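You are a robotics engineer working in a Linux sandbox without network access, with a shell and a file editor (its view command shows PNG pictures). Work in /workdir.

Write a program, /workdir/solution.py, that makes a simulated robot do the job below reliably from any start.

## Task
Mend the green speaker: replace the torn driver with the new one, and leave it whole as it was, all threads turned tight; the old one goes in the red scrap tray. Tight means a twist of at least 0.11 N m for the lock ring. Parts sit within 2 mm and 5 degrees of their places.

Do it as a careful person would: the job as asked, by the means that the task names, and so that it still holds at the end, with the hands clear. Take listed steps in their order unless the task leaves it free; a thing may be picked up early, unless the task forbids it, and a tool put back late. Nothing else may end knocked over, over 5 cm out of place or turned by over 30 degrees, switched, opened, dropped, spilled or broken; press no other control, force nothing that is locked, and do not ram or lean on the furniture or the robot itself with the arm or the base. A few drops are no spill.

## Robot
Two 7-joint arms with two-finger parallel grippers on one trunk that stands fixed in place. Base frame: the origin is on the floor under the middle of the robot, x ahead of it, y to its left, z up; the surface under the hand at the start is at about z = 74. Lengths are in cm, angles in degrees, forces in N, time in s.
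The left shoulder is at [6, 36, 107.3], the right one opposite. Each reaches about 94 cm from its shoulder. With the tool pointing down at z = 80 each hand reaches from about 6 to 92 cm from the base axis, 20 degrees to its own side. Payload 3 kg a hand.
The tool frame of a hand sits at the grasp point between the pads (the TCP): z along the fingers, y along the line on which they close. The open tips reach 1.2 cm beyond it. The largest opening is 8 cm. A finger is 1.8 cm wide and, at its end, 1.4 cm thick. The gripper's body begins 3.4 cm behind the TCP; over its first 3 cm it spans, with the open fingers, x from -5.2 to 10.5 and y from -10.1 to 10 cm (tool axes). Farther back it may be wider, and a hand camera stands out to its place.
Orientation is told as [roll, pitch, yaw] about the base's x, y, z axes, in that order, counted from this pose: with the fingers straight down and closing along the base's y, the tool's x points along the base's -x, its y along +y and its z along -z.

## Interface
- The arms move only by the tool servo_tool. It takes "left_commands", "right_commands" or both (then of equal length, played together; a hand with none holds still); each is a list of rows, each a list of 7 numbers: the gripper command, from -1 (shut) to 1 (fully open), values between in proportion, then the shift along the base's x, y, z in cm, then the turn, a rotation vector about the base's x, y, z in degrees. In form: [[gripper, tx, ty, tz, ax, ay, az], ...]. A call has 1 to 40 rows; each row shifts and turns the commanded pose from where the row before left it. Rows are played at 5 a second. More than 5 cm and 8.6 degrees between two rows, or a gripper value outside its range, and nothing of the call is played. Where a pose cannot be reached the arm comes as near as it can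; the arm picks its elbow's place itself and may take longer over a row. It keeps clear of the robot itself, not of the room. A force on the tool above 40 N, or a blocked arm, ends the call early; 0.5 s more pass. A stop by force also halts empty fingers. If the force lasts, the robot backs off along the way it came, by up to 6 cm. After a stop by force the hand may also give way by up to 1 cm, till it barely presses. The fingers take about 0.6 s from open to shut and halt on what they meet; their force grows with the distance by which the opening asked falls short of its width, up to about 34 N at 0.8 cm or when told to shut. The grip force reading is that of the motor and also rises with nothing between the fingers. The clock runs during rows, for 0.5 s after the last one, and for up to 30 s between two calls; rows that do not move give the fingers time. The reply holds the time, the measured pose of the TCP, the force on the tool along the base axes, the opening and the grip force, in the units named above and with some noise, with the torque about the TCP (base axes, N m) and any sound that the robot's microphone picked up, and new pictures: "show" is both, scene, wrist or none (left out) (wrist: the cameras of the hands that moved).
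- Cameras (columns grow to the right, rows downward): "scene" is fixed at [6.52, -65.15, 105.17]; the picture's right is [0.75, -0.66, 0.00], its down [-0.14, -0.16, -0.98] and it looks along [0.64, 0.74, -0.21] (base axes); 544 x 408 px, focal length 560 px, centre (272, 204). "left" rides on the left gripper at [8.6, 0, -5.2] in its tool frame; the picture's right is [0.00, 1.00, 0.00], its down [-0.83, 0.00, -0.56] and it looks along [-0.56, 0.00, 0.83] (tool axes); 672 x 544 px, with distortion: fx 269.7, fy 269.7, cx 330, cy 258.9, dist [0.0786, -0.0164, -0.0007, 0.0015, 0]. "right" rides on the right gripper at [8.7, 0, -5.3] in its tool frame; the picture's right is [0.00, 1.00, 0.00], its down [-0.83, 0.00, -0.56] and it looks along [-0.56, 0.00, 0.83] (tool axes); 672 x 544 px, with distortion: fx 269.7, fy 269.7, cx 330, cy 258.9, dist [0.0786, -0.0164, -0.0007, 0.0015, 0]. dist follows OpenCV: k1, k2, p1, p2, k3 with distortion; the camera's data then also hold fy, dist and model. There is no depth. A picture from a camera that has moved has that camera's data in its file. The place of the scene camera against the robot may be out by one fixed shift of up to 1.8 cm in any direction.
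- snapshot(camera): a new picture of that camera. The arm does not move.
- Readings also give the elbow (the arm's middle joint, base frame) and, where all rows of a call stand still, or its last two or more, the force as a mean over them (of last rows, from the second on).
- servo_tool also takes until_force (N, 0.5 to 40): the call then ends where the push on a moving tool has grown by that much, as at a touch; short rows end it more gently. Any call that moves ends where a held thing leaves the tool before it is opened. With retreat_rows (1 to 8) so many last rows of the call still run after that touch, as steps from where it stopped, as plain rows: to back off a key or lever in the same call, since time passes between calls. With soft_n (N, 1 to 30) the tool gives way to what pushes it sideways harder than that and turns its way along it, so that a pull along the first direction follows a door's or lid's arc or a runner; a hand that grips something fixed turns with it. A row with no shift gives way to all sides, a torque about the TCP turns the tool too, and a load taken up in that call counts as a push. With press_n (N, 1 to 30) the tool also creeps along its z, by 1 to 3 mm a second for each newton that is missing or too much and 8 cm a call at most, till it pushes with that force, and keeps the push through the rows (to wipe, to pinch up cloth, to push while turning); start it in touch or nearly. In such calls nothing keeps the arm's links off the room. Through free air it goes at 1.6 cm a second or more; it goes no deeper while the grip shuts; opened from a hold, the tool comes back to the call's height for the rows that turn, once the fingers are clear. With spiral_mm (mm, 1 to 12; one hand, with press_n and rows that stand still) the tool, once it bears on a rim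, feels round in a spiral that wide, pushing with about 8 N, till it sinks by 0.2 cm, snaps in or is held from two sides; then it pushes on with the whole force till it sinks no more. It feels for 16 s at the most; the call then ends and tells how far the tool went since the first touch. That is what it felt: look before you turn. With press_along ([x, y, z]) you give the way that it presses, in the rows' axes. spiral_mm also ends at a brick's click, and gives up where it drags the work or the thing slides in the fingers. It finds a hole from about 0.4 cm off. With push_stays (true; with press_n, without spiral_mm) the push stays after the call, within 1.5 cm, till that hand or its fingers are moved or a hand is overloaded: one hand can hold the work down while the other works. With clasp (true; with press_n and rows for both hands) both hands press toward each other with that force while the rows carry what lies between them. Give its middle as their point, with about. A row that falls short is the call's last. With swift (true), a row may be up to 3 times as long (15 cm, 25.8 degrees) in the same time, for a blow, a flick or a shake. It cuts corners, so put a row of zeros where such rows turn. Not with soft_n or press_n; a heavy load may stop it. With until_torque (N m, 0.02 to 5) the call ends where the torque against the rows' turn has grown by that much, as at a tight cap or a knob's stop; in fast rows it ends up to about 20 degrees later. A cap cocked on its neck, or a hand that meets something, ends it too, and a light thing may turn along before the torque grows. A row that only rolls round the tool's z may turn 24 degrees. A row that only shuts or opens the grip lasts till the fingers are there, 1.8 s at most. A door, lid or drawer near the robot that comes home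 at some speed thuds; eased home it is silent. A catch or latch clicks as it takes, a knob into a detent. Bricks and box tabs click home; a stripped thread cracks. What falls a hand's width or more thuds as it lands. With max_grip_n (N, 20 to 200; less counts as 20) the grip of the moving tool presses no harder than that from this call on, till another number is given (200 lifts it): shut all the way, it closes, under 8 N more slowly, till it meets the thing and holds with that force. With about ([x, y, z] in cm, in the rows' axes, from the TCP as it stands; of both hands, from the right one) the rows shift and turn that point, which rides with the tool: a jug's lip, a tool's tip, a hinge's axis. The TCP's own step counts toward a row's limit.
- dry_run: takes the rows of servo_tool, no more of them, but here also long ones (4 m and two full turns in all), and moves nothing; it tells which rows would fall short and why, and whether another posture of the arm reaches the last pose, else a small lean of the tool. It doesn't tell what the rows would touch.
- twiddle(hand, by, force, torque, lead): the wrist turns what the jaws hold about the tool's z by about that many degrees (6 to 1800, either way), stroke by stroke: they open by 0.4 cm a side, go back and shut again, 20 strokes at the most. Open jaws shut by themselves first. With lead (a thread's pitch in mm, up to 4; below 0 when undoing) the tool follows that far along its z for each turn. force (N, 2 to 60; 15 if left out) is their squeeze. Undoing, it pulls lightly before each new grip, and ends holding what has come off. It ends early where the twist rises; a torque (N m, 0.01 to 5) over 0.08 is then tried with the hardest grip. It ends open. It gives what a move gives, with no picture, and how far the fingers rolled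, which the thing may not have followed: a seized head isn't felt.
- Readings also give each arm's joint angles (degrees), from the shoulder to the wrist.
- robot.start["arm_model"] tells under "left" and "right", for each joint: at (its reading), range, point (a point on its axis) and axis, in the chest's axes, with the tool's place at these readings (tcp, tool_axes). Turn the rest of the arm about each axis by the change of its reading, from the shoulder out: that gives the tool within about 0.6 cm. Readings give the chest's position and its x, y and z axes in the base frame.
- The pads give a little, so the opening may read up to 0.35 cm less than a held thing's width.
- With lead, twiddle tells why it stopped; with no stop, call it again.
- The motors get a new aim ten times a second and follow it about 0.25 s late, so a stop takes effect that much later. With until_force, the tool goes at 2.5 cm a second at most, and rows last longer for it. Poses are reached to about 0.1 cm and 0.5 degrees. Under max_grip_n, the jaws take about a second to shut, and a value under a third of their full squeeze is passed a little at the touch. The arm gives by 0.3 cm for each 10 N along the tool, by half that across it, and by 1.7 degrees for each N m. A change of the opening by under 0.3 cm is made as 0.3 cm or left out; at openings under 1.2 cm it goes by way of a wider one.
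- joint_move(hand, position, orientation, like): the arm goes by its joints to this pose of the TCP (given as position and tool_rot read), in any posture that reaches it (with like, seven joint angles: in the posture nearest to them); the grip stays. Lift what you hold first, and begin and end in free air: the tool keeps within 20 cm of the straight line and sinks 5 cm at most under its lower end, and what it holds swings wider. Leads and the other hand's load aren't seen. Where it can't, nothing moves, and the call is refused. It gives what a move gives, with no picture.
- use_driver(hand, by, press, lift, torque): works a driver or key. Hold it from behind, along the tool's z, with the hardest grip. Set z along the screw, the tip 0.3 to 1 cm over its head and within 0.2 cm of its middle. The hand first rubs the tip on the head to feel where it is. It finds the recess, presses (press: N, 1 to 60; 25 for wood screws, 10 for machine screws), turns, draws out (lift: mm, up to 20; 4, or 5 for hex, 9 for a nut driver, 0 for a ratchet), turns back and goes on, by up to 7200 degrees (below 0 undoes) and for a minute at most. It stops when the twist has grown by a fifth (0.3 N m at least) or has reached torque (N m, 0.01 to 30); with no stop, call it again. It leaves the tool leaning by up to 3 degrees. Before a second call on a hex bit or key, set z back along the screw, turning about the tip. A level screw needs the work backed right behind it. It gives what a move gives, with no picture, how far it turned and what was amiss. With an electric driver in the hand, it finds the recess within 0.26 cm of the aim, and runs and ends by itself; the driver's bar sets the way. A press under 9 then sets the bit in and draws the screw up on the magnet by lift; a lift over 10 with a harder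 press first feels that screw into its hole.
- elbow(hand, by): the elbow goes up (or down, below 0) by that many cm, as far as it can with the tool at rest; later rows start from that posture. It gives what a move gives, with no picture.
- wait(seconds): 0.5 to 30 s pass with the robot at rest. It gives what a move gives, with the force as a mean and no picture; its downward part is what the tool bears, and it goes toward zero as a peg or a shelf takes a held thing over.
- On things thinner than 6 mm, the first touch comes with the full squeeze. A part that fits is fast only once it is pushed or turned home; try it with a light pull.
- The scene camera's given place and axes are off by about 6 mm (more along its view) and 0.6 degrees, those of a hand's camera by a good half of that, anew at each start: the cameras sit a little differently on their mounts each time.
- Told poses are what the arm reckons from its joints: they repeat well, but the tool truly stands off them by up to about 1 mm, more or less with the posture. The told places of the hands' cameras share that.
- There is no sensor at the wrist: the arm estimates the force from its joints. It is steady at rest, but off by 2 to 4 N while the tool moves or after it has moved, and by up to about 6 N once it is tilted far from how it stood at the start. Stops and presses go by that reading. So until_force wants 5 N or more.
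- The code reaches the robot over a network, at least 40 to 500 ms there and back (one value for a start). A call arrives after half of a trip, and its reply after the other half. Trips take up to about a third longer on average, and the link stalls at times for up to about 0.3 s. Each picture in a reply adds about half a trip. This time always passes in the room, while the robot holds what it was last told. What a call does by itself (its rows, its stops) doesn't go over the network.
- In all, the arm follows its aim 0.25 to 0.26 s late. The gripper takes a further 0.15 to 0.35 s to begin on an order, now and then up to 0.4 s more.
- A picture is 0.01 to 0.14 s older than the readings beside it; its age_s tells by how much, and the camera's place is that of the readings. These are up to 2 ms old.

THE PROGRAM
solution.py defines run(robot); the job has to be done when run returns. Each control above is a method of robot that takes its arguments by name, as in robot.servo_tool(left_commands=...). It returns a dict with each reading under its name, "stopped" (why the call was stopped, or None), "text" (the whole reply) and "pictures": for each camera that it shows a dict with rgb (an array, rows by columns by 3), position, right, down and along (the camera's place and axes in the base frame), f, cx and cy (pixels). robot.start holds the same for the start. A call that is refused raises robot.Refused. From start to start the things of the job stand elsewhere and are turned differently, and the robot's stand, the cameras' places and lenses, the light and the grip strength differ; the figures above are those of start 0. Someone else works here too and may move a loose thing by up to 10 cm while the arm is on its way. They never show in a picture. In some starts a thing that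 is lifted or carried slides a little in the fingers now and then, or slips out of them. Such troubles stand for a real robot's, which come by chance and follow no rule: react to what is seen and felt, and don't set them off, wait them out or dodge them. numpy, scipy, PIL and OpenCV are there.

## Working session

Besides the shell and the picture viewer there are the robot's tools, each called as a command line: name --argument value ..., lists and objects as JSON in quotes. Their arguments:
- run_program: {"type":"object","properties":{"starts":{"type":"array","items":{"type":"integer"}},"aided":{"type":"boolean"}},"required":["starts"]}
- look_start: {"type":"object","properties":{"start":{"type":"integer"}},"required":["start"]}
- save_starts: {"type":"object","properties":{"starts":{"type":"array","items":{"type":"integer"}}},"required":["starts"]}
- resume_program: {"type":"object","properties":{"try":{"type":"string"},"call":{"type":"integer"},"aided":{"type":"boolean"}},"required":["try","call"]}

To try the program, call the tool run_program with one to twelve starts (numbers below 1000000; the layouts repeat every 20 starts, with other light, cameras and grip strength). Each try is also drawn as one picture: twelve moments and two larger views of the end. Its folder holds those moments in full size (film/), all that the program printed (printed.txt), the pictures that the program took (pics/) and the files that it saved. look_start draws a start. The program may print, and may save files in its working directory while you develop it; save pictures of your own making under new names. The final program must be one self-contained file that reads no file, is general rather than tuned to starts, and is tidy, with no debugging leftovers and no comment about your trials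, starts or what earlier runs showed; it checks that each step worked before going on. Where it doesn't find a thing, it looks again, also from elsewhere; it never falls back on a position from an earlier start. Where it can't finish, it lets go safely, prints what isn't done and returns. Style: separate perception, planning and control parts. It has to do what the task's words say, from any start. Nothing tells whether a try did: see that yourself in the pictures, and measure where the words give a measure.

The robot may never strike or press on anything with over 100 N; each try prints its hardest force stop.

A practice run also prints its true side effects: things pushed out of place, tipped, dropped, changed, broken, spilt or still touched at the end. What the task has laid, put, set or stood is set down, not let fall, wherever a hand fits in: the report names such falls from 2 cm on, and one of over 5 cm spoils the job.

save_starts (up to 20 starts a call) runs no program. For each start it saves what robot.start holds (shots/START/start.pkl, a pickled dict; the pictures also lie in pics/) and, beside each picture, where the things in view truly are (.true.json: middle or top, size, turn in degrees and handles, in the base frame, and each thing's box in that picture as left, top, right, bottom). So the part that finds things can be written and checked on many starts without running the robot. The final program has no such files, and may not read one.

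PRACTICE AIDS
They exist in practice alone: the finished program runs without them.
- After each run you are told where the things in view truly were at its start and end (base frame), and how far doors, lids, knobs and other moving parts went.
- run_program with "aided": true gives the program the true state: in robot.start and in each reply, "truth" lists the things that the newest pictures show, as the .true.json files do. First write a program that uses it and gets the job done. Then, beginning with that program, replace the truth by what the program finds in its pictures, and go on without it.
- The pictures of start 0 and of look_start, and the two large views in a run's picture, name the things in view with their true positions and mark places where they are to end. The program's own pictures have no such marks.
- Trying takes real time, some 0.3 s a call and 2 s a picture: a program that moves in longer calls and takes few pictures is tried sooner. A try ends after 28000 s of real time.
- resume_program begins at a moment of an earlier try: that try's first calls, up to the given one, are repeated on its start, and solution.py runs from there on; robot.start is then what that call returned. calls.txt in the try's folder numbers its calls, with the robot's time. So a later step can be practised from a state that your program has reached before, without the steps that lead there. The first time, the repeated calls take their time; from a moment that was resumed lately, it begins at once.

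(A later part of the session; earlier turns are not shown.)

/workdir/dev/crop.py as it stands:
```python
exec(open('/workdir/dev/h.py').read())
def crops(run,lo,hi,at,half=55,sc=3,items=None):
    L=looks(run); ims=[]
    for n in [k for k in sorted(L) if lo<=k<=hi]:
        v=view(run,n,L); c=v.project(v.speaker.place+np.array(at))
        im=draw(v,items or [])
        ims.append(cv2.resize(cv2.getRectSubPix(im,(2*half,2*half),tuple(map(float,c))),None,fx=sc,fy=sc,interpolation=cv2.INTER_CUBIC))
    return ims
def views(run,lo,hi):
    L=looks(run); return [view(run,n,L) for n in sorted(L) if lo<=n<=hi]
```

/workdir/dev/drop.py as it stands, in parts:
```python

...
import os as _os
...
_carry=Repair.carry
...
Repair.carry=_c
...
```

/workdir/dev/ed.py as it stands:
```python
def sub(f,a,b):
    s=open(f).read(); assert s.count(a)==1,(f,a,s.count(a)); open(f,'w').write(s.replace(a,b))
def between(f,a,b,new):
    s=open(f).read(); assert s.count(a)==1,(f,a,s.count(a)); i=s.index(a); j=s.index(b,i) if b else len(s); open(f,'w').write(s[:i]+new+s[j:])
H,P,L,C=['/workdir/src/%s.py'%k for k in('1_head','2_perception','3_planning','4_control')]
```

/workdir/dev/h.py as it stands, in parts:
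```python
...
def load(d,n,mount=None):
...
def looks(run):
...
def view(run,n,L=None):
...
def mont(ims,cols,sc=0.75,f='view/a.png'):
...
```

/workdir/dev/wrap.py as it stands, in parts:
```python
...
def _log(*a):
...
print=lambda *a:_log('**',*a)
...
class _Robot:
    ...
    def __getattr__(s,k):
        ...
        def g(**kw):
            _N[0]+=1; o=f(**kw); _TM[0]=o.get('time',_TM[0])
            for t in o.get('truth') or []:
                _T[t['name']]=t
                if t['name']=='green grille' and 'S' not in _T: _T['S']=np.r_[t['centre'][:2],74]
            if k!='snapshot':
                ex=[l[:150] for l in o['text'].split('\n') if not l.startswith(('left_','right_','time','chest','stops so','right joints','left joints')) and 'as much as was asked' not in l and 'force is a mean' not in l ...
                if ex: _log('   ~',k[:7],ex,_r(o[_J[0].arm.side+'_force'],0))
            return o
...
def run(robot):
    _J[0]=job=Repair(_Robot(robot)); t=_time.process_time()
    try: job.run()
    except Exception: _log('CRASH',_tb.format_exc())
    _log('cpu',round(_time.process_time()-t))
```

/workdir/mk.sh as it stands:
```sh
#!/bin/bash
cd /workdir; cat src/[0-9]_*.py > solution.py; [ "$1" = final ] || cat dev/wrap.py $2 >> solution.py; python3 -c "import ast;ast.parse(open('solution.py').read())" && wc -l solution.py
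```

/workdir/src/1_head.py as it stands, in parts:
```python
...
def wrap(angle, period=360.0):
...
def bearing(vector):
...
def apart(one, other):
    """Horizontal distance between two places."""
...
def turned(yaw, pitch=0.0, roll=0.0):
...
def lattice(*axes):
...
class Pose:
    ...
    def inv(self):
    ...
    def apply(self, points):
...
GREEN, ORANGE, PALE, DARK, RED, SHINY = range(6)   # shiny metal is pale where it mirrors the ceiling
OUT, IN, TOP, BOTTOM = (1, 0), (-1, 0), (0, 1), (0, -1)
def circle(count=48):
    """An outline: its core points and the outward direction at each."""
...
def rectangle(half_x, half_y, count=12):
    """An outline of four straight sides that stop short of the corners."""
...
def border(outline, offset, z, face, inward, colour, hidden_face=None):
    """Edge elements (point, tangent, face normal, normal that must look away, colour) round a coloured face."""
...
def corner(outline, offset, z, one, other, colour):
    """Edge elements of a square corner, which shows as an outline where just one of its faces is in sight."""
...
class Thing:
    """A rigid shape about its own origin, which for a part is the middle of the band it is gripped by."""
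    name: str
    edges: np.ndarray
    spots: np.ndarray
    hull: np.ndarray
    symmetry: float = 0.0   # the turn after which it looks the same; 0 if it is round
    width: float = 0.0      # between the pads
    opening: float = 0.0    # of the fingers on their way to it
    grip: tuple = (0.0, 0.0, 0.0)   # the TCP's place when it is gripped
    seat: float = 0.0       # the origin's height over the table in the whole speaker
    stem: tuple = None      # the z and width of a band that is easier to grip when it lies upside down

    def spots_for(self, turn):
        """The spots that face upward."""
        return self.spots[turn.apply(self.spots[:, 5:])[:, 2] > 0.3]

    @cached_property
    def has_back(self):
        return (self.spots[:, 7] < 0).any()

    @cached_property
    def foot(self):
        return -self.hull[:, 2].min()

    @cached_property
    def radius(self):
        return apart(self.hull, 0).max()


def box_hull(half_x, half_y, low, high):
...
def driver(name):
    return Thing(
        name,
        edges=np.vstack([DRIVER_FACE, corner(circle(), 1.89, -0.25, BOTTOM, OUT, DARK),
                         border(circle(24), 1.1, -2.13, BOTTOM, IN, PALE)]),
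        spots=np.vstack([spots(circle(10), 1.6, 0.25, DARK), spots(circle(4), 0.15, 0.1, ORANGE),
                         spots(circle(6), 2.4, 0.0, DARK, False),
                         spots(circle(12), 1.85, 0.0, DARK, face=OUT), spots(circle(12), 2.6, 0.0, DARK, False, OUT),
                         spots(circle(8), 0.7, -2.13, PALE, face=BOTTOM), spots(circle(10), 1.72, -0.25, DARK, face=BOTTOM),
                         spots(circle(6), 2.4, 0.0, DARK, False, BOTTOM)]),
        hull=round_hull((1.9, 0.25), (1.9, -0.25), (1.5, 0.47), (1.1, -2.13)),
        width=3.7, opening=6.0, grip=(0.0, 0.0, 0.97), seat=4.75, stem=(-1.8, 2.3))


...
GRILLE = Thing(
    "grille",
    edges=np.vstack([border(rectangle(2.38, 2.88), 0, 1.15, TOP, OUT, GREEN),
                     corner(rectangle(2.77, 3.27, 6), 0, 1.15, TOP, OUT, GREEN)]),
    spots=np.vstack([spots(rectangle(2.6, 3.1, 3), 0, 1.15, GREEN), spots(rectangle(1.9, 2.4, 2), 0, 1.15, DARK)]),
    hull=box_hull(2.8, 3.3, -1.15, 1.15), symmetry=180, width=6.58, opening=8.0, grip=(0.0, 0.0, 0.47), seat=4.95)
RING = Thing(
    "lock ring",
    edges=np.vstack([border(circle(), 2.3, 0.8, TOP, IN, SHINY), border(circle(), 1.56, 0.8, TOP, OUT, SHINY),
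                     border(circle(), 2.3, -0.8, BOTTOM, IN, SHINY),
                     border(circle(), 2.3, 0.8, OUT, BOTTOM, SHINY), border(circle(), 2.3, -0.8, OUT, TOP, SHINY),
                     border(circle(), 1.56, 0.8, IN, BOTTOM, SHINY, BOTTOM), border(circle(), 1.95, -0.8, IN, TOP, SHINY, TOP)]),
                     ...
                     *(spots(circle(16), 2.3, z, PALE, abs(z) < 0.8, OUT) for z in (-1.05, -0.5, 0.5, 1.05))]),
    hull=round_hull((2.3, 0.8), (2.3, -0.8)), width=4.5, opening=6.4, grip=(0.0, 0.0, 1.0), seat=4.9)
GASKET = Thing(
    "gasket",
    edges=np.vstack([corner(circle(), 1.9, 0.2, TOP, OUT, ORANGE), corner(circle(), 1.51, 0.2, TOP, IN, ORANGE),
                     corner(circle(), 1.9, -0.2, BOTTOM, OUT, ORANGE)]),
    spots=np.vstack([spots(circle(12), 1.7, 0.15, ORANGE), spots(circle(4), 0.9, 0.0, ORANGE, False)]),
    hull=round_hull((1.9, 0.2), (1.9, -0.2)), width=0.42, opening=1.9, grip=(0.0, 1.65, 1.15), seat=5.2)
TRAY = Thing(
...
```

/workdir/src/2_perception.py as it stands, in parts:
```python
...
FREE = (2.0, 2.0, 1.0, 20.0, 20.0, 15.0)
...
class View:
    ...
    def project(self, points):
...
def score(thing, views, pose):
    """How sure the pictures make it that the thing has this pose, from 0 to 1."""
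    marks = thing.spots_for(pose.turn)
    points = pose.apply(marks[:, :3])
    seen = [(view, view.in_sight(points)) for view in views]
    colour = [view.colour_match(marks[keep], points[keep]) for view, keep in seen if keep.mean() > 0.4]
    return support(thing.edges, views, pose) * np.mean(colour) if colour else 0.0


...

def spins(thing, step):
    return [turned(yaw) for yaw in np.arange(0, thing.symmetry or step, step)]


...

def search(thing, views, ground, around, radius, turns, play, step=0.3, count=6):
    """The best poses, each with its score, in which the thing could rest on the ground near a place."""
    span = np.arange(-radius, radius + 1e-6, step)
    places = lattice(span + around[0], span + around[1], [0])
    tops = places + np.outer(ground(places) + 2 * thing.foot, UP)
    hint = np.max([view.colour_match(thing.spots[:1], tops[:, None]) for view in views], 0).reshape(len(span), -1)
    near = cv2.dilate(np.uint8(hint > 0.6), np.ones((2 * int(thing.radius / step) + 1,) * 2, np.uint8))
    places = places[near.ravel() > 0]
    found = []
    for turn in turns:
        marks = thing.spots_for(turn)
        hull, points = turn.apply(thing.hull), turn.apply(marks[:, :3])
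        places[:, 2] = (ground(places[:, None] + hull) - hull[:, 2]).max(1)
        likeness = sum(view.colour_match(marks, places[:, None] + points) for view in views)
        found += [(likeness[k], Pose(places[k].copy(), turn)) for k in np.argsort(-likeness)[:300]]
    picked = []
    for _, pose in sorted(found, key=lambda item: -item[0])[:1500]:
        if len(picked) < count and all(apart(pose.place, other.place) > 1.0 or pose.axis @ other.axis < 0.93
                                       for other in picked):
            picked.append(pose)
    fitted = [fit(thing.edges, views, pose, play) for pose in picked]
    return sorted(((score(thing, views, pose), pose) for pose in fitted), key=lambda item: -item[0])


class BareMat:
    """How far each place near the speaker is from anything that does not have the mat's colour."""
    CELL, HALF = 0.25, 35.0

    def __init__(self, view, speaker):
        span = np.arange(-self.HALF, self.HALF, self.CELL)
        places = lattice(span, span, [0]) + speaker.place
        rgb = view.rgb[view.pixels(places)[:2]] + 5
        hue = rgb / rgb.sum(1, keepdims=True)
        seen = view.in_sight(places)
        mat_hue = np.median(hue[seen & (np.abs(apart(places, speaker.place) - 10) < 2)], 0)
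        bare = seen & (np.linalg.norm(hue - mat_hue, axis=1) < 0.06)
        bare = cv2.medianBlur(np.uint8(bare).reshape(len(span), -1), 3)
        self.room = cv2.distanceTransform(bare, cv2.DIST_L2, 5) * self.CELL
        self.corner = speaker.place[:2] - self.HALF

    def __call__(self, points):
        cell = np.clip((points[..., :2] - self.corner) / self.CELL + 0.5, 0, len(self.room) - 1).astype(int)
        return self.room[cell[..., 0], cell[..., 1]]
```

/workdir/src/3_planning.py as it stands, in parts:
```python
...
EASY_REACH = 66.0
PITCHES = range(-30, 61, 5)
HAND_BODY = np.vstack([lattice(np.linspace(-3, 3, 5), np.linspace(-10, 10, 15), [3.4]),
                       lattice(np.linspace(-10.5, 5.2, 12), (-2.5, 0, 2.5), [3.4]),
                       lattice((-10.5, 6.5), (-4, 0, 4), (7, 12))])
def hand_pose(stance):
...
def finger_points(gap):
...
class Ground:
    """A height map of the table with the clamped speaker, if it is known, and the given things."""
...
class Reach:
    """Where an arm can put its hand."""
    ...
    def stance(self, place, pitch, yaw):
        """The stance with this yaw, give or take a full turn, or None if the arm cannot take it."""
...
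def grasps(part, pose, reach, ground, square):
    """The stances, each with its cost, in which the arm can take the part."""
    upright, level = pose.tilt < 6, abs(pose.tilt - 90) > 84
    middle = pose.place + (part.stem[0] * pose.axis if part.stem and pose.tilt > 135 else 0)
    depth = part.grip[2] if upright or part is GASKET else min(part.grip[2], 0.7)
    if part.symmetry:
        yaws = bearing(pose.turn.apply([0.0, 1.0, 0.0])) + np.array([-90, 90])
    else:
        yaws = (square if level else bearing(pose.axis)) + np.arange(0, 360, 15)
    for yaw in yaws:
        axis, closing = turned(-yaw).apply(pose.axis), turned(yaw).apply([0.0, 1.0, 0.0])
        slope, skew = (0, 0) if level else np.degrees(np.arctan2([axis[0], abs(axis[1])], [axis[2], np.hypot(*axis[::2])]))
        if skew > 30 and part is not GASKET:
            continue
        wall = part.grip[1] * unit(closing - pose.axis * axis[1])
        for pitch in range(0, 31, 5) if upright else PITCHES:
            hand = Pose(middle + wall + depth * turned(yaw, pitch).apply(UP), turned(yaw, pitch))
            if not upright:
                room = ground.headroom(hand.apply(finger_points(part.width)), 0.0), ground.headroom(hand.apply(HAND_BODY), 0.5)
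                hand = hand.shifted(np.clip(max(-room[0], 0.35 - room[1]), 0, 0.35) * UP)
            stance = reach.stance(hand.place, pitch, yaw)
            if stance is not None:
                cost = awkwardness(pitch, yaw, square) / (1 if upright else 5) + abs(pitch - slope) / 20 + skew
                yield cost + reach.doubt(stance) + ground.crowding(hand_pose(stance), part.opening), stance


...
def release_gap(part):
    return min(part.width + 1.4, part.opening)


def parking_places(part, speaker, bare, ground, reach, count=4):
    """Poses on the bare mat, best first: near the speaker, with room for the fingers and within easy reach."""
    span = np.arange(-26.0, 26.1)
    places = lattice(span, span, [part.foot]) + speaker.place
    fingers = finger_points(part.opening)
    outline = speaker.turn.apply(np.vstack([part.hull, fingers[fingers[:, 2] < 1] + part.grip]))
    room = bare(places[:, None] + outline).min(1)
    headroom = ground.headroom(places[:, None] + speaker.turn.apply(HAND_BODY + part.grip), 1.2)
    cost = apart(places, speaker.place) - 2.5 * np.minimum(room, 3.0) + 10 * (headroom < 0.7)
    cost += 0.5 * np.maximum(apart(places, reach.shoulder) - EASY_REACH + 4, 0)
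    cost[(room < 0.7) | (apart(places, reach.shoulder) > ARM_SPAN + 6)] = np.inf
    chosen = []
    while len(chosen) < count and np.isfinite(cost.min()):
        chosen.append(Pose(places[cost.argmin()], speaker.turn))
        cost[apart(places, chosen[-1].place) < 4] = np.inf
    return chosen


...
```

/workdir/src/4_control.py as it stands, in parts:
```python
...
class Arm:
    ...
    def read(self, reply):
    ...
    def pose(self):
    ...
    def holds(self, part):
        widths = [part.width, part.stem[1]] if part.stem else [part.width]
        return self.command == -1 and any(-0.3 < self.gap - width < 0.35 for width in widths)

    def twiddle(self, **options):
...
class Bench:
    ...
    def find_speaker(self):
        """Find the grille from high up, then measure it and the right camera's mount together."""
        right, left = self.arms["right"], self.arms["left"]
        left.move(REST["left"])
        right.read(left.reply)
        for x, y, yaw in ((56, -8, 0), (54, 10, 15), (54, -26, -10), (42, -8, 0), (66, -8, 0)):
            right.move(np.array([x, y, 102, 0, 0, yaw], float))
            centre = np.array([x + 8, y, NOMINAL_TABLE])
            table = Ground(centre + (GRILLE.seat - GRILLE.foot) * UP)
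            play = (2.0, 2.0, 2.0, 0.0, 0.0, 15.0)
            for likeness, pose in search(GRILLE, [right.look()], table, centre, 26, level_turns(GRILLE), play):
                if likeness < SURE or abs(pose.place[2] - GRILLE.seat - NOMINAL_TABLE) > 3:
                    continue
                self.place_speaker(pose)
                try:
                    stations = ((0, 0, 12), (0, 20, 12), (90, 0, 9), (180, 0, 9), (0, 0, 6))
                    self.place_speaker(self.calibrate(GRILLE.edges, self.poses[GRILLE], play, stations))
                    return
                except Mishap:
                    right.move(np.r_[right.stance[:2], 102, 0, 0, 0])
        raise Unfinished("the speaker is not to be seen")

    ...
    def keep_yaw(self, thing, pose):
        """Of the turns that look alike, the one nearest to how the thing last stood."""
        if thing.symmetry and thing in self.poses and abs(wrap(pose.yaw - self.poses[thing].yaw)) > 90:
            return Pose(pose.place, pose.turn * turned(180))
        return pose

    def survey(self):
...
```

View /workdir/view/a.png

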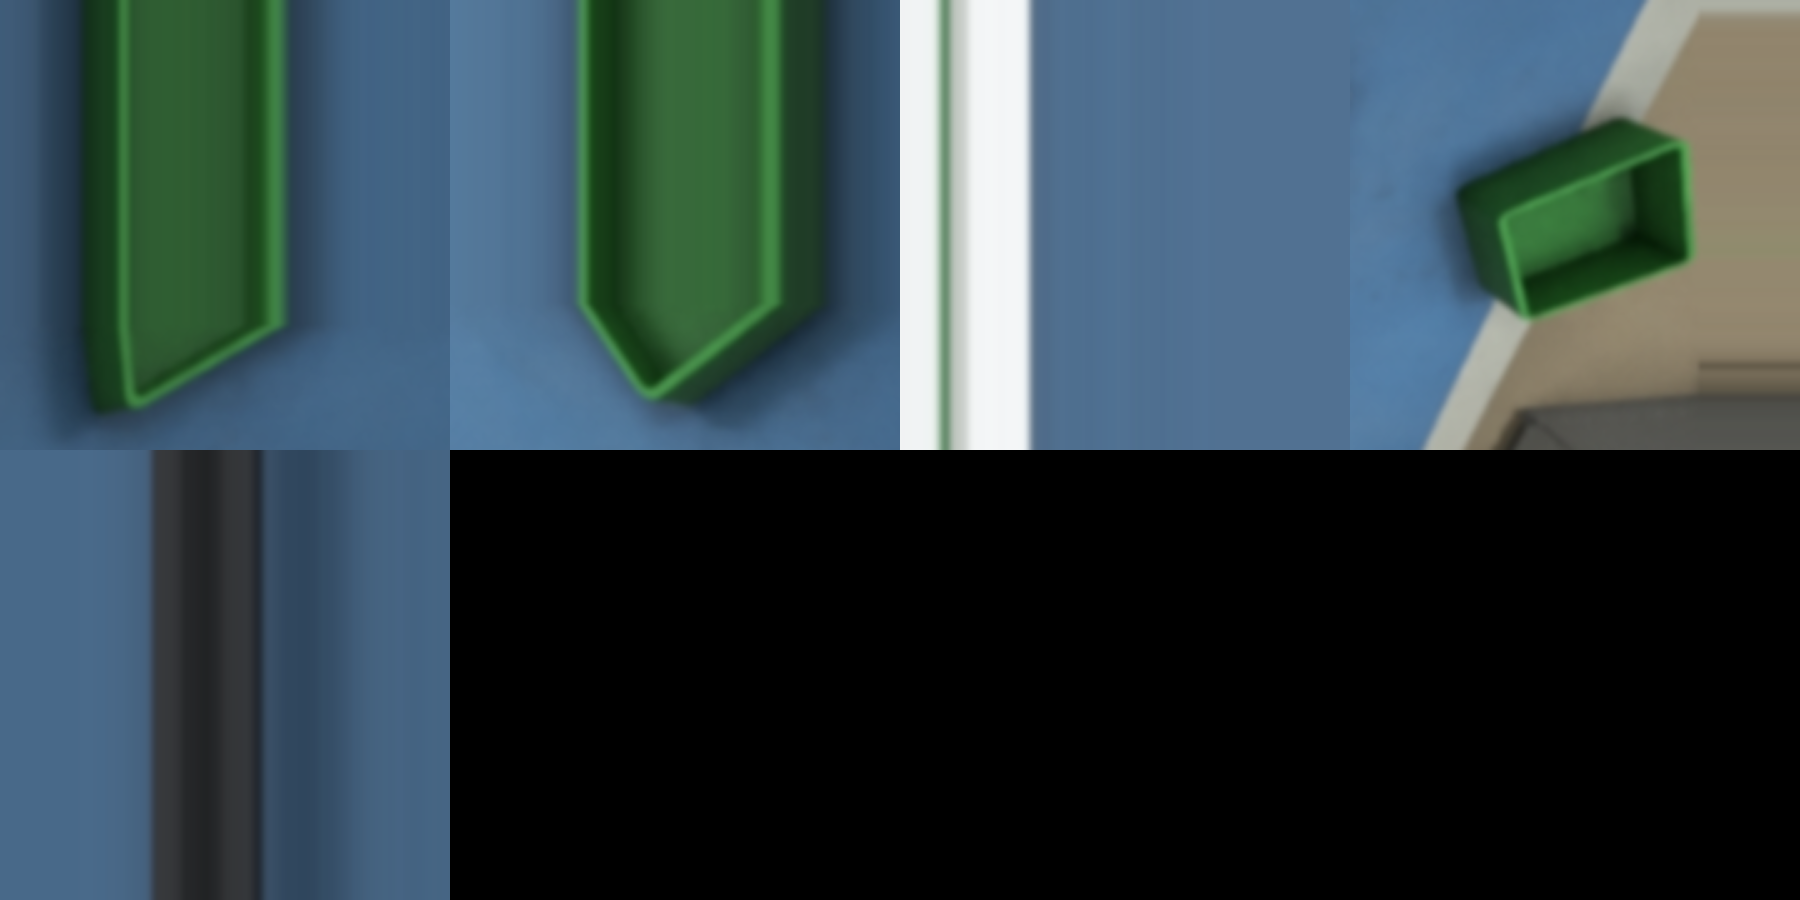

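```bash
cd /workdir && python3 - <<'E'
exec(open('/workdir/dev/ed.py').read())
sub(H,"    width: float = 0.0      # between the pads\n","    widths: tuple = ()      # between the pads, the usual one first\n")
sub(H,"    stem: tuple = None      # the z and width of a band that is easier to grip when it lies upside down\n","    stem: float = 0.0       # the z of the band it is gripped by when it lies upside down\n")
sub(H,"width=3.7, opening=6.0, grip=(0.0, 0.0, 0.97), seat=4.75, stem=(-1.8, 2.3))","widths=(3.7, 2.3), opening=6.0, grip=(0.0, 0.0, 0.97), seat=4.75, stem=-1.8)")
sub(H,"symmetry=180, width=6.58,","symmetry=180, widths=(6.58, 5.58),")
sub(H,"width=4.5,","widths=(4.5,),"); sub(H,"width=0.42,","widths=(0.42,),")
between(H,"                     corner(rectangle(2.77, 3.27, 6), 0, 1.15, TOP, OUT, GREEN)]),","    hull=box_hull(2.8, 3.3",'''                     corner(rectangle(2.77, 3.27, 6), 0, 1.15, TOP, OUT, GREEN),
                     border(rectangle(2.77, 3.27), 0, -1.15, BOTTOM, IN, GREEN, OUT)]),
    spots=np.vstack([spots(rectangle(2.6, 3.1, 3), 0, 1.15, GREEN), spots(rectangle(1.9, 2.4, 2), 0, 1.15, DARK),
                     spots(rectangle(2.6, 3.1, 2), 0, -1.15, GREEN, face=BOTTOM), spots(circle(4), 1.0, 0.0, GREEN, face=BOTTOM),
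                     spots(rectangle(3.6, 4.1, 2), 0, 0.0, GREEN, False, BOTTOM),
                     *(spots(rectangle(2.8, 3.3, 3), 0, z, GREEN, z < 1.15, OUT) for z in (-0.8, 0.8, 1.8))]),
''')
between(P,"def spins","def search",'''def upright_turns(thing):
    return [turned(yaw) for yaw in np.arange(0, thing.symmetry or 1, 7.5)]


def level_turns(thing):
    turns = upright_turns(thing)
    return turns + [turn * turned(0, 180) for turn in turns if thing.has_back]


def tilted_turns(thing):
    if thing.symmetry:
        return [turned(way, tilt) * turned(spin)
                for way, tilt, spin in lattice(range(0, 360, 15), range(15, 180, 15), range(0, 180, 45))]
    return [turned(way, tilt) * turned(-way) for tilt in range(10, 180 if thing.has_back else 80, 10)
            for way in np.linspace(0, 360, round(30 * np.sin(np.radians(tilt))) + 1, endpoint=False)]


''')
sub(P,"for view, keep in seen if keep.mean() > 0.4]","for view, keep in seen if keep.sum() > 0.4 * len(keep)]")
sub(C,"26, level_turns(GRILLE), play)","26, upright_turns(GRILLE), play)")
sub(C,"        if thing.symmetry and thing in self.poses and abs(wrap(pose.yaw - self.poses[thing].yaw)) > 90:\n            return Pose(pose.place, pose.turn * turned(180))\n        return pose\n",
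"""        if not thing.symmetry or thing not in self.poses:
            return pose
        alike = (pose.turn, pose.turn * turned(180))
        return Pose(pose.place, min(alike, key=lambda turn: (turn * self.poses[thing].turn.inv()).magnitude()))
""")
sub(C,"""        widths = [part.width, part.stem[1]] if part.stem else [part.width]
        return self.command == -1 and any(-0.3 < self.gap - width < 0.35 for width in widths)
""","""        return self.command == -1 and any(-0.3 < self.gap - width < 0.35 for width in part.widths)
""")
sub(L,"(part.stem[0] * pose.axis if part.stem and pose.tilt > 135 else 0)","(part.stem * pose.axis if pose.tilt > 135 else 0)")
sub(L,"        yaws = bearing(pose.turn.apply([0.0, 1.0, 0.0])) + np.array([-90, 90])\n","""        sides = pose.turn.apply([(0, 1, 0), (0, -1, 0), (1, 0, 0), (-1, 0, 0)])
        yaws = [bearing(side) - 90 for side in sides if abs(side[2]) < 0.5]
""")
sub(L,"finger_points(part.width)","finger_points(part.widths[0])")
sub(L,"min(part.width + 1.4, part.opening)","min(part.widths[0] + 1.4, part.opening)")
sub(L,"PITCHES = range(-30, 61, 5)","PITCHES = range(-35, 66, 5)")
between(P,"class BareMat","    CELL, HALF = 0.25",'''class BareMat:
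    """For each place near the speaker, how far it is from anything that is not bare mat, and from the mat's edge."""
''')
between(P,"        self.room = cv2.distanceTransform(bare",None,'''        patches = cv2.findContours(bare, cv2.RETR_EXTERNAL, cv2.CHAIN_APPROX_SIMPLE)[0]
        mat = cv2.fillConvexPoly(np.zeros_like(bare), cv2.convexHull(max(patches, key=cv2.contourArea)), 1)
        self.distances = np.dstack([cv2.distanceTransform(mask, cv2.DIST_L2, 5) * self.CELL for mask in (bare, mat)])
        self.corner = speaker.place[:2] - self.HALF

    def __call__(self, points):
        cell = np.clip((points[..., :2] - self.corner) / self.CELL + 0.5, 0, len(self.distances) - 1).astype(int)
        return np.moveaxis(self.distances[cell[..., 0], cell[..., 1]], -1, 0)


''')
sub(L,"    room = bare(places[:, None] + outline).min(1)\n","    room, to_edge = bare(places[:, None] + outline).min(2)\n")
sub(L,"    cost += 0.5 * np.maximum(apart(places, reach.shoulder) - EASY_REACH + 4, 0)\n","    cost += 0.5 * np.maximum(apart(places, reach.shoulder) - EASY_REACH + 4, 0) + 1.2 * np.maximum(10 - to_edge, 0)\n")
sub(L,"best first: near the speaker, with room for the fingers and within easy reach.","best first: near the speaker and within easy reach, with room and away from the edge.")
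E
cat > dev/t8.py <<'E'
exec(open('/workdir/dev/crop.py').read())
V=views('040_start102',50,61); sp=V[0].speaker; t=time.time()
V=[v for v in V if v.l['stance'][2]<90][-3:]
R=search(GRILLE,V,Ground(sp.place,sp),sp.place+(-12,0,0),7,level_turns(GRILLE)+tilted_turns(GRILLE),FREE,count=10)
print(time.time()-t,[(round(float(s),2),(p.place-sp.place).round(1).tolist(),round(p.tilt),round(p.yaw)) for s,p in R[:4]])
ims=[]
for run in sorted(glob.glob('runs/035_*')+glob.glob('runs/039_*')):
    run=run[5:]; L=looks(run); n=[k for k in sorted(L) if L[k]['S'] and L[k]['stance'][2]>96][1 if len([k for k in sorted(L) if L[k]['S'] and L[k]['stance'][2]>96])>1 else 0]
    v=view(run,n,L); n=[k for k in sorted(L) if L[k]['S'] and L[k]['stance'][2]>96][0]; v=view(run,n,L); sp=v.speaker; bare=BareMat(v,sp); reach=Reach('right',np.array([6,-36,107.3]),[]); poses=dict(v.poses)
    im=np.ascontiguousarray(v.rgb[...,::-1]).astype(np.uint8); o=[]
    for part in (GRILLE,RING,GASKET):
        p=parking_places(part,sp,bare,Ground(sp.place,sp,list(poses.items())),reach)[0]; poses[part]=p; o.append((p.place-sp.place)[:2].round().tolist())
        cv2.polylines(im,[cv2.convexHull(v.project(p.apply(part.hull)).astype(np.int32))],True,(0,255,255),2)
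        c=((p.apply(part.hull)[:,:2]-bare.corner)/bare.CELL).astype(np.int32)[:,::-1]; m=np.uint8(bare.distances[...,0]>0); cv2.fillConvexPoly(m,cv2.convexHull(np.ascontiguousarray(c)),0); bare.distances[...,0]=cv2.distanceTransform(m,cv2.DIST_L2,5)*bare.CELL
    print(run,o); ims.append(im)
mont(ims,4,0.6)
E
python3 dev/t8.py
```

```text
Traceback (most recent call last):
  File "/workdir/dev/t8.py", line 4, in <module>
    R=search(GRILLE,V,Ground(sp.place,sp),sp.place+(-12,0,0),7,level_turns(GRILLE)+tilted_turns(GRILLE),FREE,count=10)
  File "sol", line 431, in search
ValueError: zero-size array to reduction operation maximum which has no identity
```

View /workdir/view/a.png

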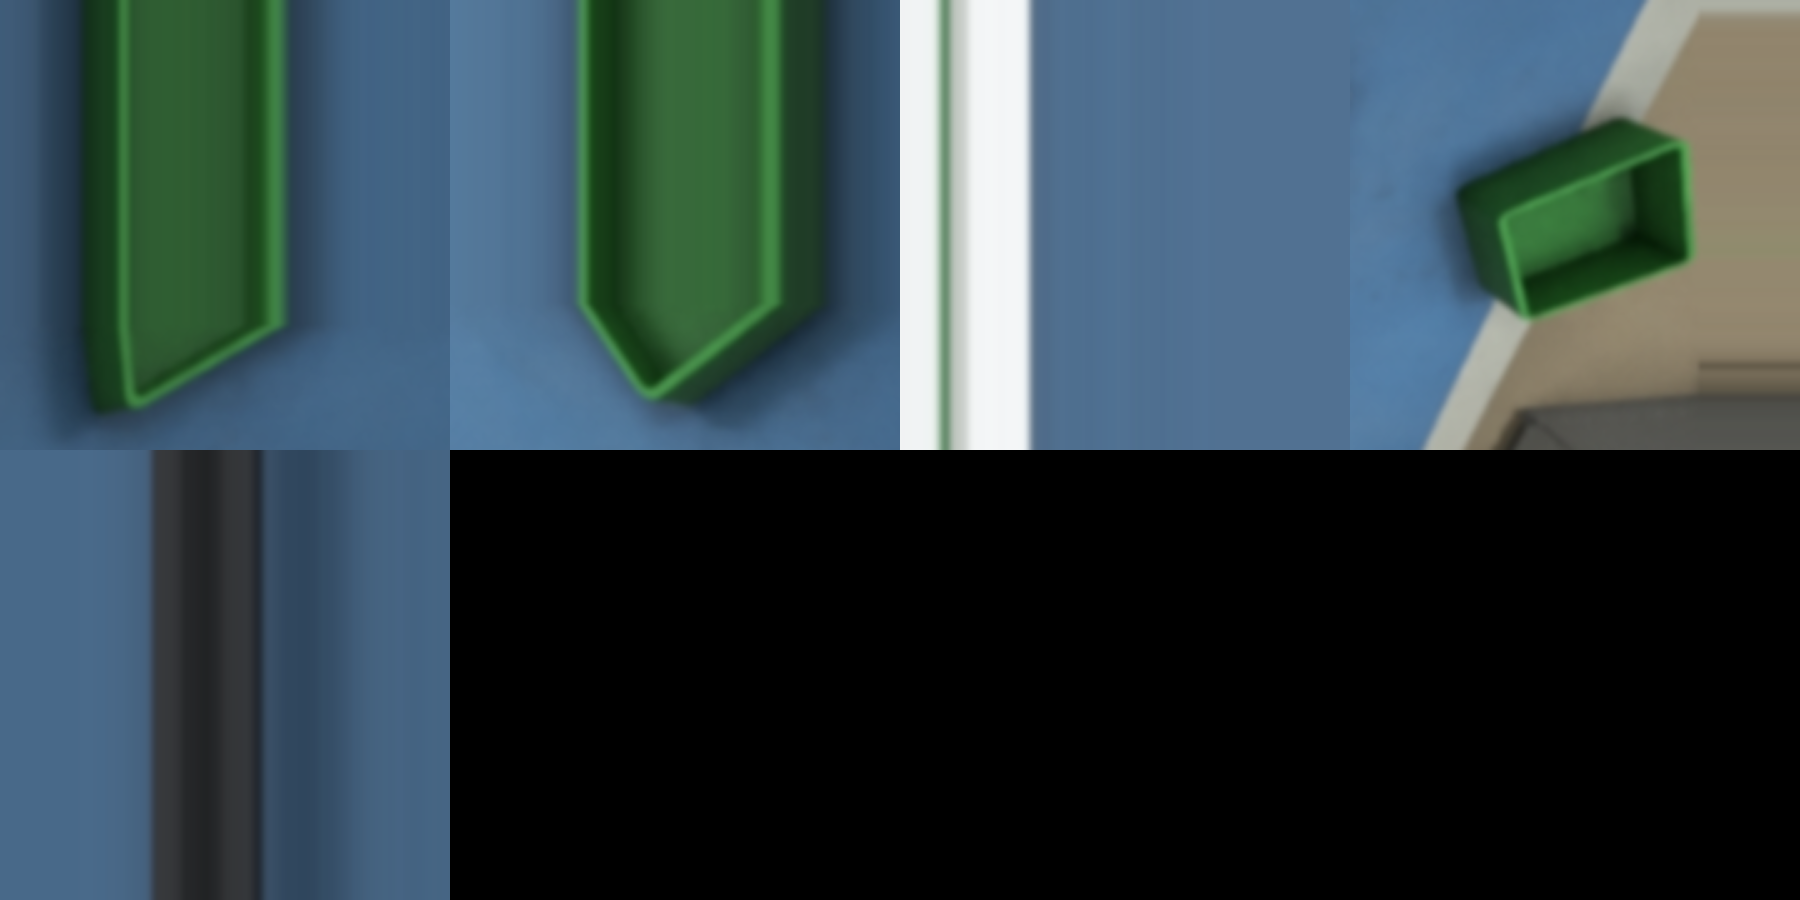

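```bash
cd /workdir && sed -i "s/V=views('040_start102',50,61)/V=views('040_start102',37,46)/; s/^V=\[v for v in V if v.l.*$//" dev/t8.py && python3 dev/t8.py
```

```text
17.12781572341919 [(0.93, [-14.7, 0.3, 1.2], 179, -153), (0.62, [-14.7, 0.3, 1.2], 178, 25), (0.11, [-14.5, 0.9, 1.7], 159, 9), (0.08, [-13.7, 2.1, 1.8], 149, -16)]
035_start1 [[15.0, -4.0], [-9.0, 0.0], [-2.0, 13.0]]
035_start12 [[-10.0, -2.0], [-3.0, 14.0], [-7.0, -14.0]]
035_start14 [[-9.0, -7.0], [-9.0, 4.0], [-7.0, 11.0]]
035_start16 [[-10.0, 0.0], [-7.0, -10.0], [-3.0, 13.0]]
035_start4 [[12.0, -8.0], [-1.0, 14.0], [10.0, 5.0]]
035_start9 [[-10.0, 0.0], [11.0, -7.0], [-2.0, 13.0]]
039_start102 [[-10.0, 0.0], [-7.0, -10.0], [-3.0, 13.0]]
039_start103 [[-10.0, 0.0], [-7.0, -10.0], [-2.0, 13.0]]
039_start105 [[15.0, -3.0], [-2.0, 14.0], [-9.0, 0.0]]
039_start106 [[-10.0, 0.0], [12.0, -6.0], [-3.0, 13.0]]
039_start107 [[-10.0, 0.0], [11.0, -7.0], [-2.0, 13.0]]
039_start108 [[-10.0, -1.0], [-8.0, -12.0], [-3.0, 13.0]]
```

View /workdir/view/a.png

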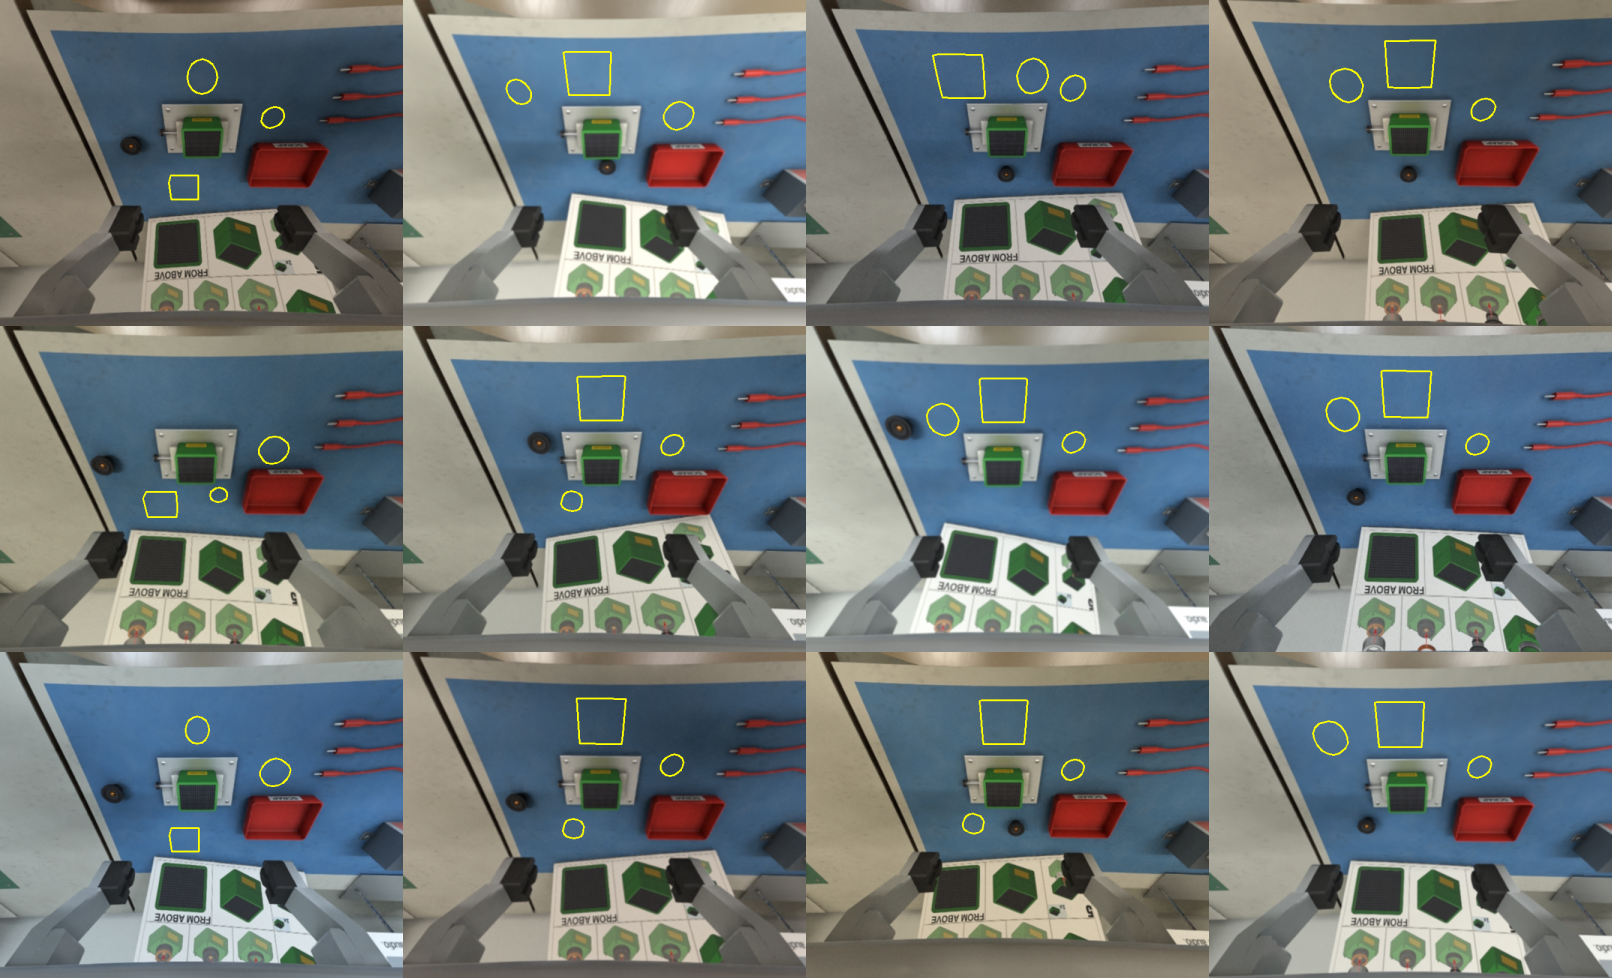

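```bash
cd /workdir && python3 - <<'E'
import json,glob,numpy as np
for s in range(20):
    T={}
    for f in glob.glob(f'shots/{s}/**/*.true.json',recursive=True):
        d=json.load(open(f)); d=d if isinstance(d,list) else d.get('things',d)
        for t in d: T[t['name']]=t
    if s==0: print(T.get('leaflet')); print(sorted(T))
    if 'leaflet' in T and 'green grille' in T:
        S=np.array(T['green grille']['centre']); l=T['leaflet']; n=T.get('new driver')
        print(s,S[:2],(np.array(l['centre'])-S).round(1)[:2],l['yaw'],l['tilt'],l.get('size'),'new',n and (np.array(n['centre'])-S).round(1)[:2])
E
```

```text
{'name': 'leaflet', 'centre': [96.9, 3.0, 87.3], 'size': [42.0, 19.3, 26.5], 'yaw': -100.0, 'tilt': 0, 'foot_top_z': [74.0, 100.5], 'box': [30, 276, 395, 477]}
['green grille', 'leaflet', 'new driver', 'red audio lead', 'red plug', 'red scrap tray', 'scrap']
0 [64.5 -8. ] [32.4 11. ] -100.0 0 [42.0, 19.3, 26.5] new [ -7.8 -15.8]
15 [54.5  2. ] [33.3  8.5] -100.0 0 [42.0, 19.3, 26.5] new [ -3.1 -14.7]
18 [59.5 -3. ] [25.8  3.6] -91.0 0 [42.0, 19.3, 26.5] new [10.8  0.2]
```

```bash
cd /workdir && cat > dev/leaf.py <<'E'
exec(open('/workdir/dev/h.py').read())
def leaflet(run):
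    f=glob.glob(f'/workdir/runs/{run}/leaflet.json'); return json.load(open(f[0])) if f else None
def clear(l,stance):
    P=hand_pose(stance).apply(np.vstack([HAND_BODY,finger_points(8),lattice((-6,7),(-6,6),(16,22))])); q=turned(-(l['yaw']+90)).apply(P-l['centre'])
    d=-(q[:,0]-q[:,2]*19.3/26.5)*np.cos(np.arctan(19.3/26.5)); d[(np.abs(q[:,1])>22)|(q[:,2]>14)]=99; return d.min()
if __name__=='__main__':
  for r in sys.argv[1:]:
    for d in sorted(glob.glob(f'/workdir/runs/{int(r):03d}_*')):
        run=os.path.basename(d); l=leaflet(run)
        if l:
            S=np.load(d+'/stances.npy'); c=np.array([clear(l,s) for s in S]); print(run,'leaflet clearance %.1f'%c.min(),S[c.argmin()])
E
python3 - <<'E'
exec(open('/workdir/dev/ed.py').read())
sub('/workdir/dev/wrap.py',"                _T[t['name']]=t\n","                if t['name']=='leaflet' and 'leaflet' not in _T: __import__('json').dump(t,open('leaflet.json','w'))\n                _T[t['name']]=t\n")
sub('/workdir/dev/wrap.py',"_V=[]\n","_V=[]; _ST=[]\n_hook(Arm,'play',lambda s,r,*a,**k:_ST.append(s.stance.copy()))\n")
sub('/workdir/dev/wrap.py',"    _log('cpu'","    np.save('stances.npy',_ST); _log('cpu'")
E
python3 - <<'E'
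exec(open('/workdir/dev/leaf.py').read().split("if __name__")[0])
import re
# leaflet places as told in earlier runs (S-relative foot), against the grasp stances of run 035
for run,c,y in (('035_start12',None,None),):
    pass
for d in sorted(glob.glob('runs/026_*')+glob.glob('runs/027_*'),key=lambda d:int(d.split('start')[1])):
    T={}
    for f in sorted(glob.glob(d+'/*.pkl'))[:8]:
        for t in pickle.load(open(f,'rb'))['truth']: T.setdefault(t['name'],t)
    S=np.array(T['green grille']['centre']); l=T['leaflet']; n=np.array(T['new driver']['centre'])
    print(d[9:],S[:2],'leaf',(l['centre']-S)[:2],l['yaw'],'new',(n-S)[:2],[round(clear(l,np.r_[p,0,pi,ya]),1) for p,pi,ya in ((np.r_[n[:2],77],0,0),(np.r_[n[:2],77],0,90),(np.r_[n[:2],77],0,180),(np.r_[n[:2],77],30,180),(np.r_[S[:2],80],0,180))])
E
```

```text
start1 [54.5  2. ] leaf [34.5  7.1] -83.0 new [  2.7 -13.6] [np.float64(19.1), np.float64(15.2), np.float64(14.8), np.float64(19.5), np.float64(17.4)]
start2 [64.5  2. ] leaf [33.3  2.5] -106.0 new [ -6.  -16.8] [np.float64(21.4), np.float64(26.5), np.float64(21.4), np.float64(24.0), np.float64(14.3)]
start3 [69.5 -8. ] leaf [30.8  9.3] -94.0 new [  9.1 -10.4] [np.float64(8.1), np.float64(4.2), np.float64(3.9), np.float64(9.1), np.float64(13.4)]
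start4 [ 54.5 -13. ] leaf [32.8  3. ] -95.0 new [  1.5 -17.1] [np.float64(15.7), np.float64(11.7), np.float64(11.3), np.float64(16.5), np.float64(15.3)]
start5 [59.5 -8. ] leaf [34.4  7.7] -98.0 new [  1.6 -16. ] [np.float64(17.8), np.float64(19.2), np.float64(17.8), np.float64(19.9), np.float64(15.7)]
start6 [59.5  7. ] leaf [31.3  9.7] -82.0 new [  3.9 -16.2] [np.float64(16.3), np.float64(12.4), np.float64(12.1), np.float64(16.7), np.float64(15.2)]
start7 [64.5 -3. ] leaf [33.2  1. ] -83.0 new [11.3  2.9] [np.float64(8.9), np.float64(5.0), np.float64(4.7), np.float64(9.3), np.float64(15.8)]
start8 [69.5 -3. ] leaf [33.9  4.9] -94.0 new [ 9.2 -8.8] [np.float64(10.7), np.float64(6.8), np.float64(6.5), np.float64(11.3), np.float64(16.2)]
start9 [64.5 -8. ] leaf [29.1  7.3] -77.0 new [ -3.4 -10.7] [np.float64(20.3), np.float64(16.4), np.float64(16.1), np.float64(20.4), np.float64(13.2)]
start10 [64.5 -3. ] leaf [29.4  4.6] -100.0 new [ -8.7 -13.4] [np.float64(20.0), np.float64(16.0), np.float64(15.7), np.float64(20.9), np.float64(11.8)]
start11 [ 64.5 -13. ] leaf [35.1  2.2] -108.0 new [ -0.8 -11.8] [np.float64(16.7), np.float64(12.4), np.float64(12.0), np.float64(17.6), np.float64(15.4)]
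start12 [ 74.5 -13. ] leaf [31.  11.2] -101.0 new [7.9 1.2] [np.float64(8.2), np.float64(4.3), np.float64(4.0), np.float64(8.4), np.float64(11.9)]
start13 [64.5 -8. ] leaf [33.  10.4] -103.0 new [ 12.6 -12.4] [np.float64(5.3), np.float64(0.5), np.float64(2.4), np.float64(5.3), np.float64(13.1)]
start14 [74.5 -3. ] leaf [28.4  8. ] -86.0 new [10.3  0. ] [np.float64(6.7), np.float64(2.8), np.float64(2.4), np.float64(7.2), np.float64(12.4)]
```

```bash
cd /workdir && python3 - <<'E'
exec(open('/workdir/dev/ed.py').read())
old=open('/workdir/src_035/2_perception.py').read()
between(P,"class BareMat",None,old[old.index("class BareMat"):])
sub(L,"    room, to_edge = bare(places[:, None] + outline).min(2)\n","    room = bare(places[:, None] + outline).min(1)\n")
sub(L," + 1.2 * np.maximum(10 - to_edge, 0)\n","\n    cost += np.maximum(places[:, 0] - speaker.place[0], 0)\n")
sub(L,"best first: near the speaker and within easy reach, with room and away from the edge.","best first: near the speaker but not behind it, with room and within easy reach.")
E
./mk.sh dev dev/drop.py; python3 dev/t7.py | cut -c1-170 | tail -n 6
```

```text
1410 solution.py
lock ring (-2, -14) 180 0 right [ -2.29 -13.92   1.71   0.   -25.   -15.15] -> [ -8.78 -11.81   2.83   0.    55.   -75.15] tilt 100 2.8s
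lock ring (-2, -14) 90 40 right [ -1.66 -13.94   3.09   0.   -30.   190.  ] -> [-5.27 16.    2.37  0.   50.   -0.15] tilt 31 0.5s
lock ring (0, 0.3) 23 40 right [ 0.23  0.49  6.07  0.   25.   40.  ] -> [ -8.98 -11.     1.5    0.     2.    -0.15] tilt 0 0.6s
new driver (-2, -14) 0 0 right [ -2.   -14.     3.1    0.     0.    -0.15] -> [ -9.   -11.     3.1    0.     0.    -0.15] tilt 0 0.2s
gasket (0, 1.8) 33 90 right [-1.65  2.46  5.94  0.   35.   90.  ] -> [-1.96 15.65  1.35  0.    2.   -0.15] tilt 0 0.7s
grille (-2, -14) 0 0 right [ -2.   -14.     4.22   0.     0.     0.  ] -> [-3.   15.    1.62  0.    0.   -0.15] tilt 0 0.1s
```

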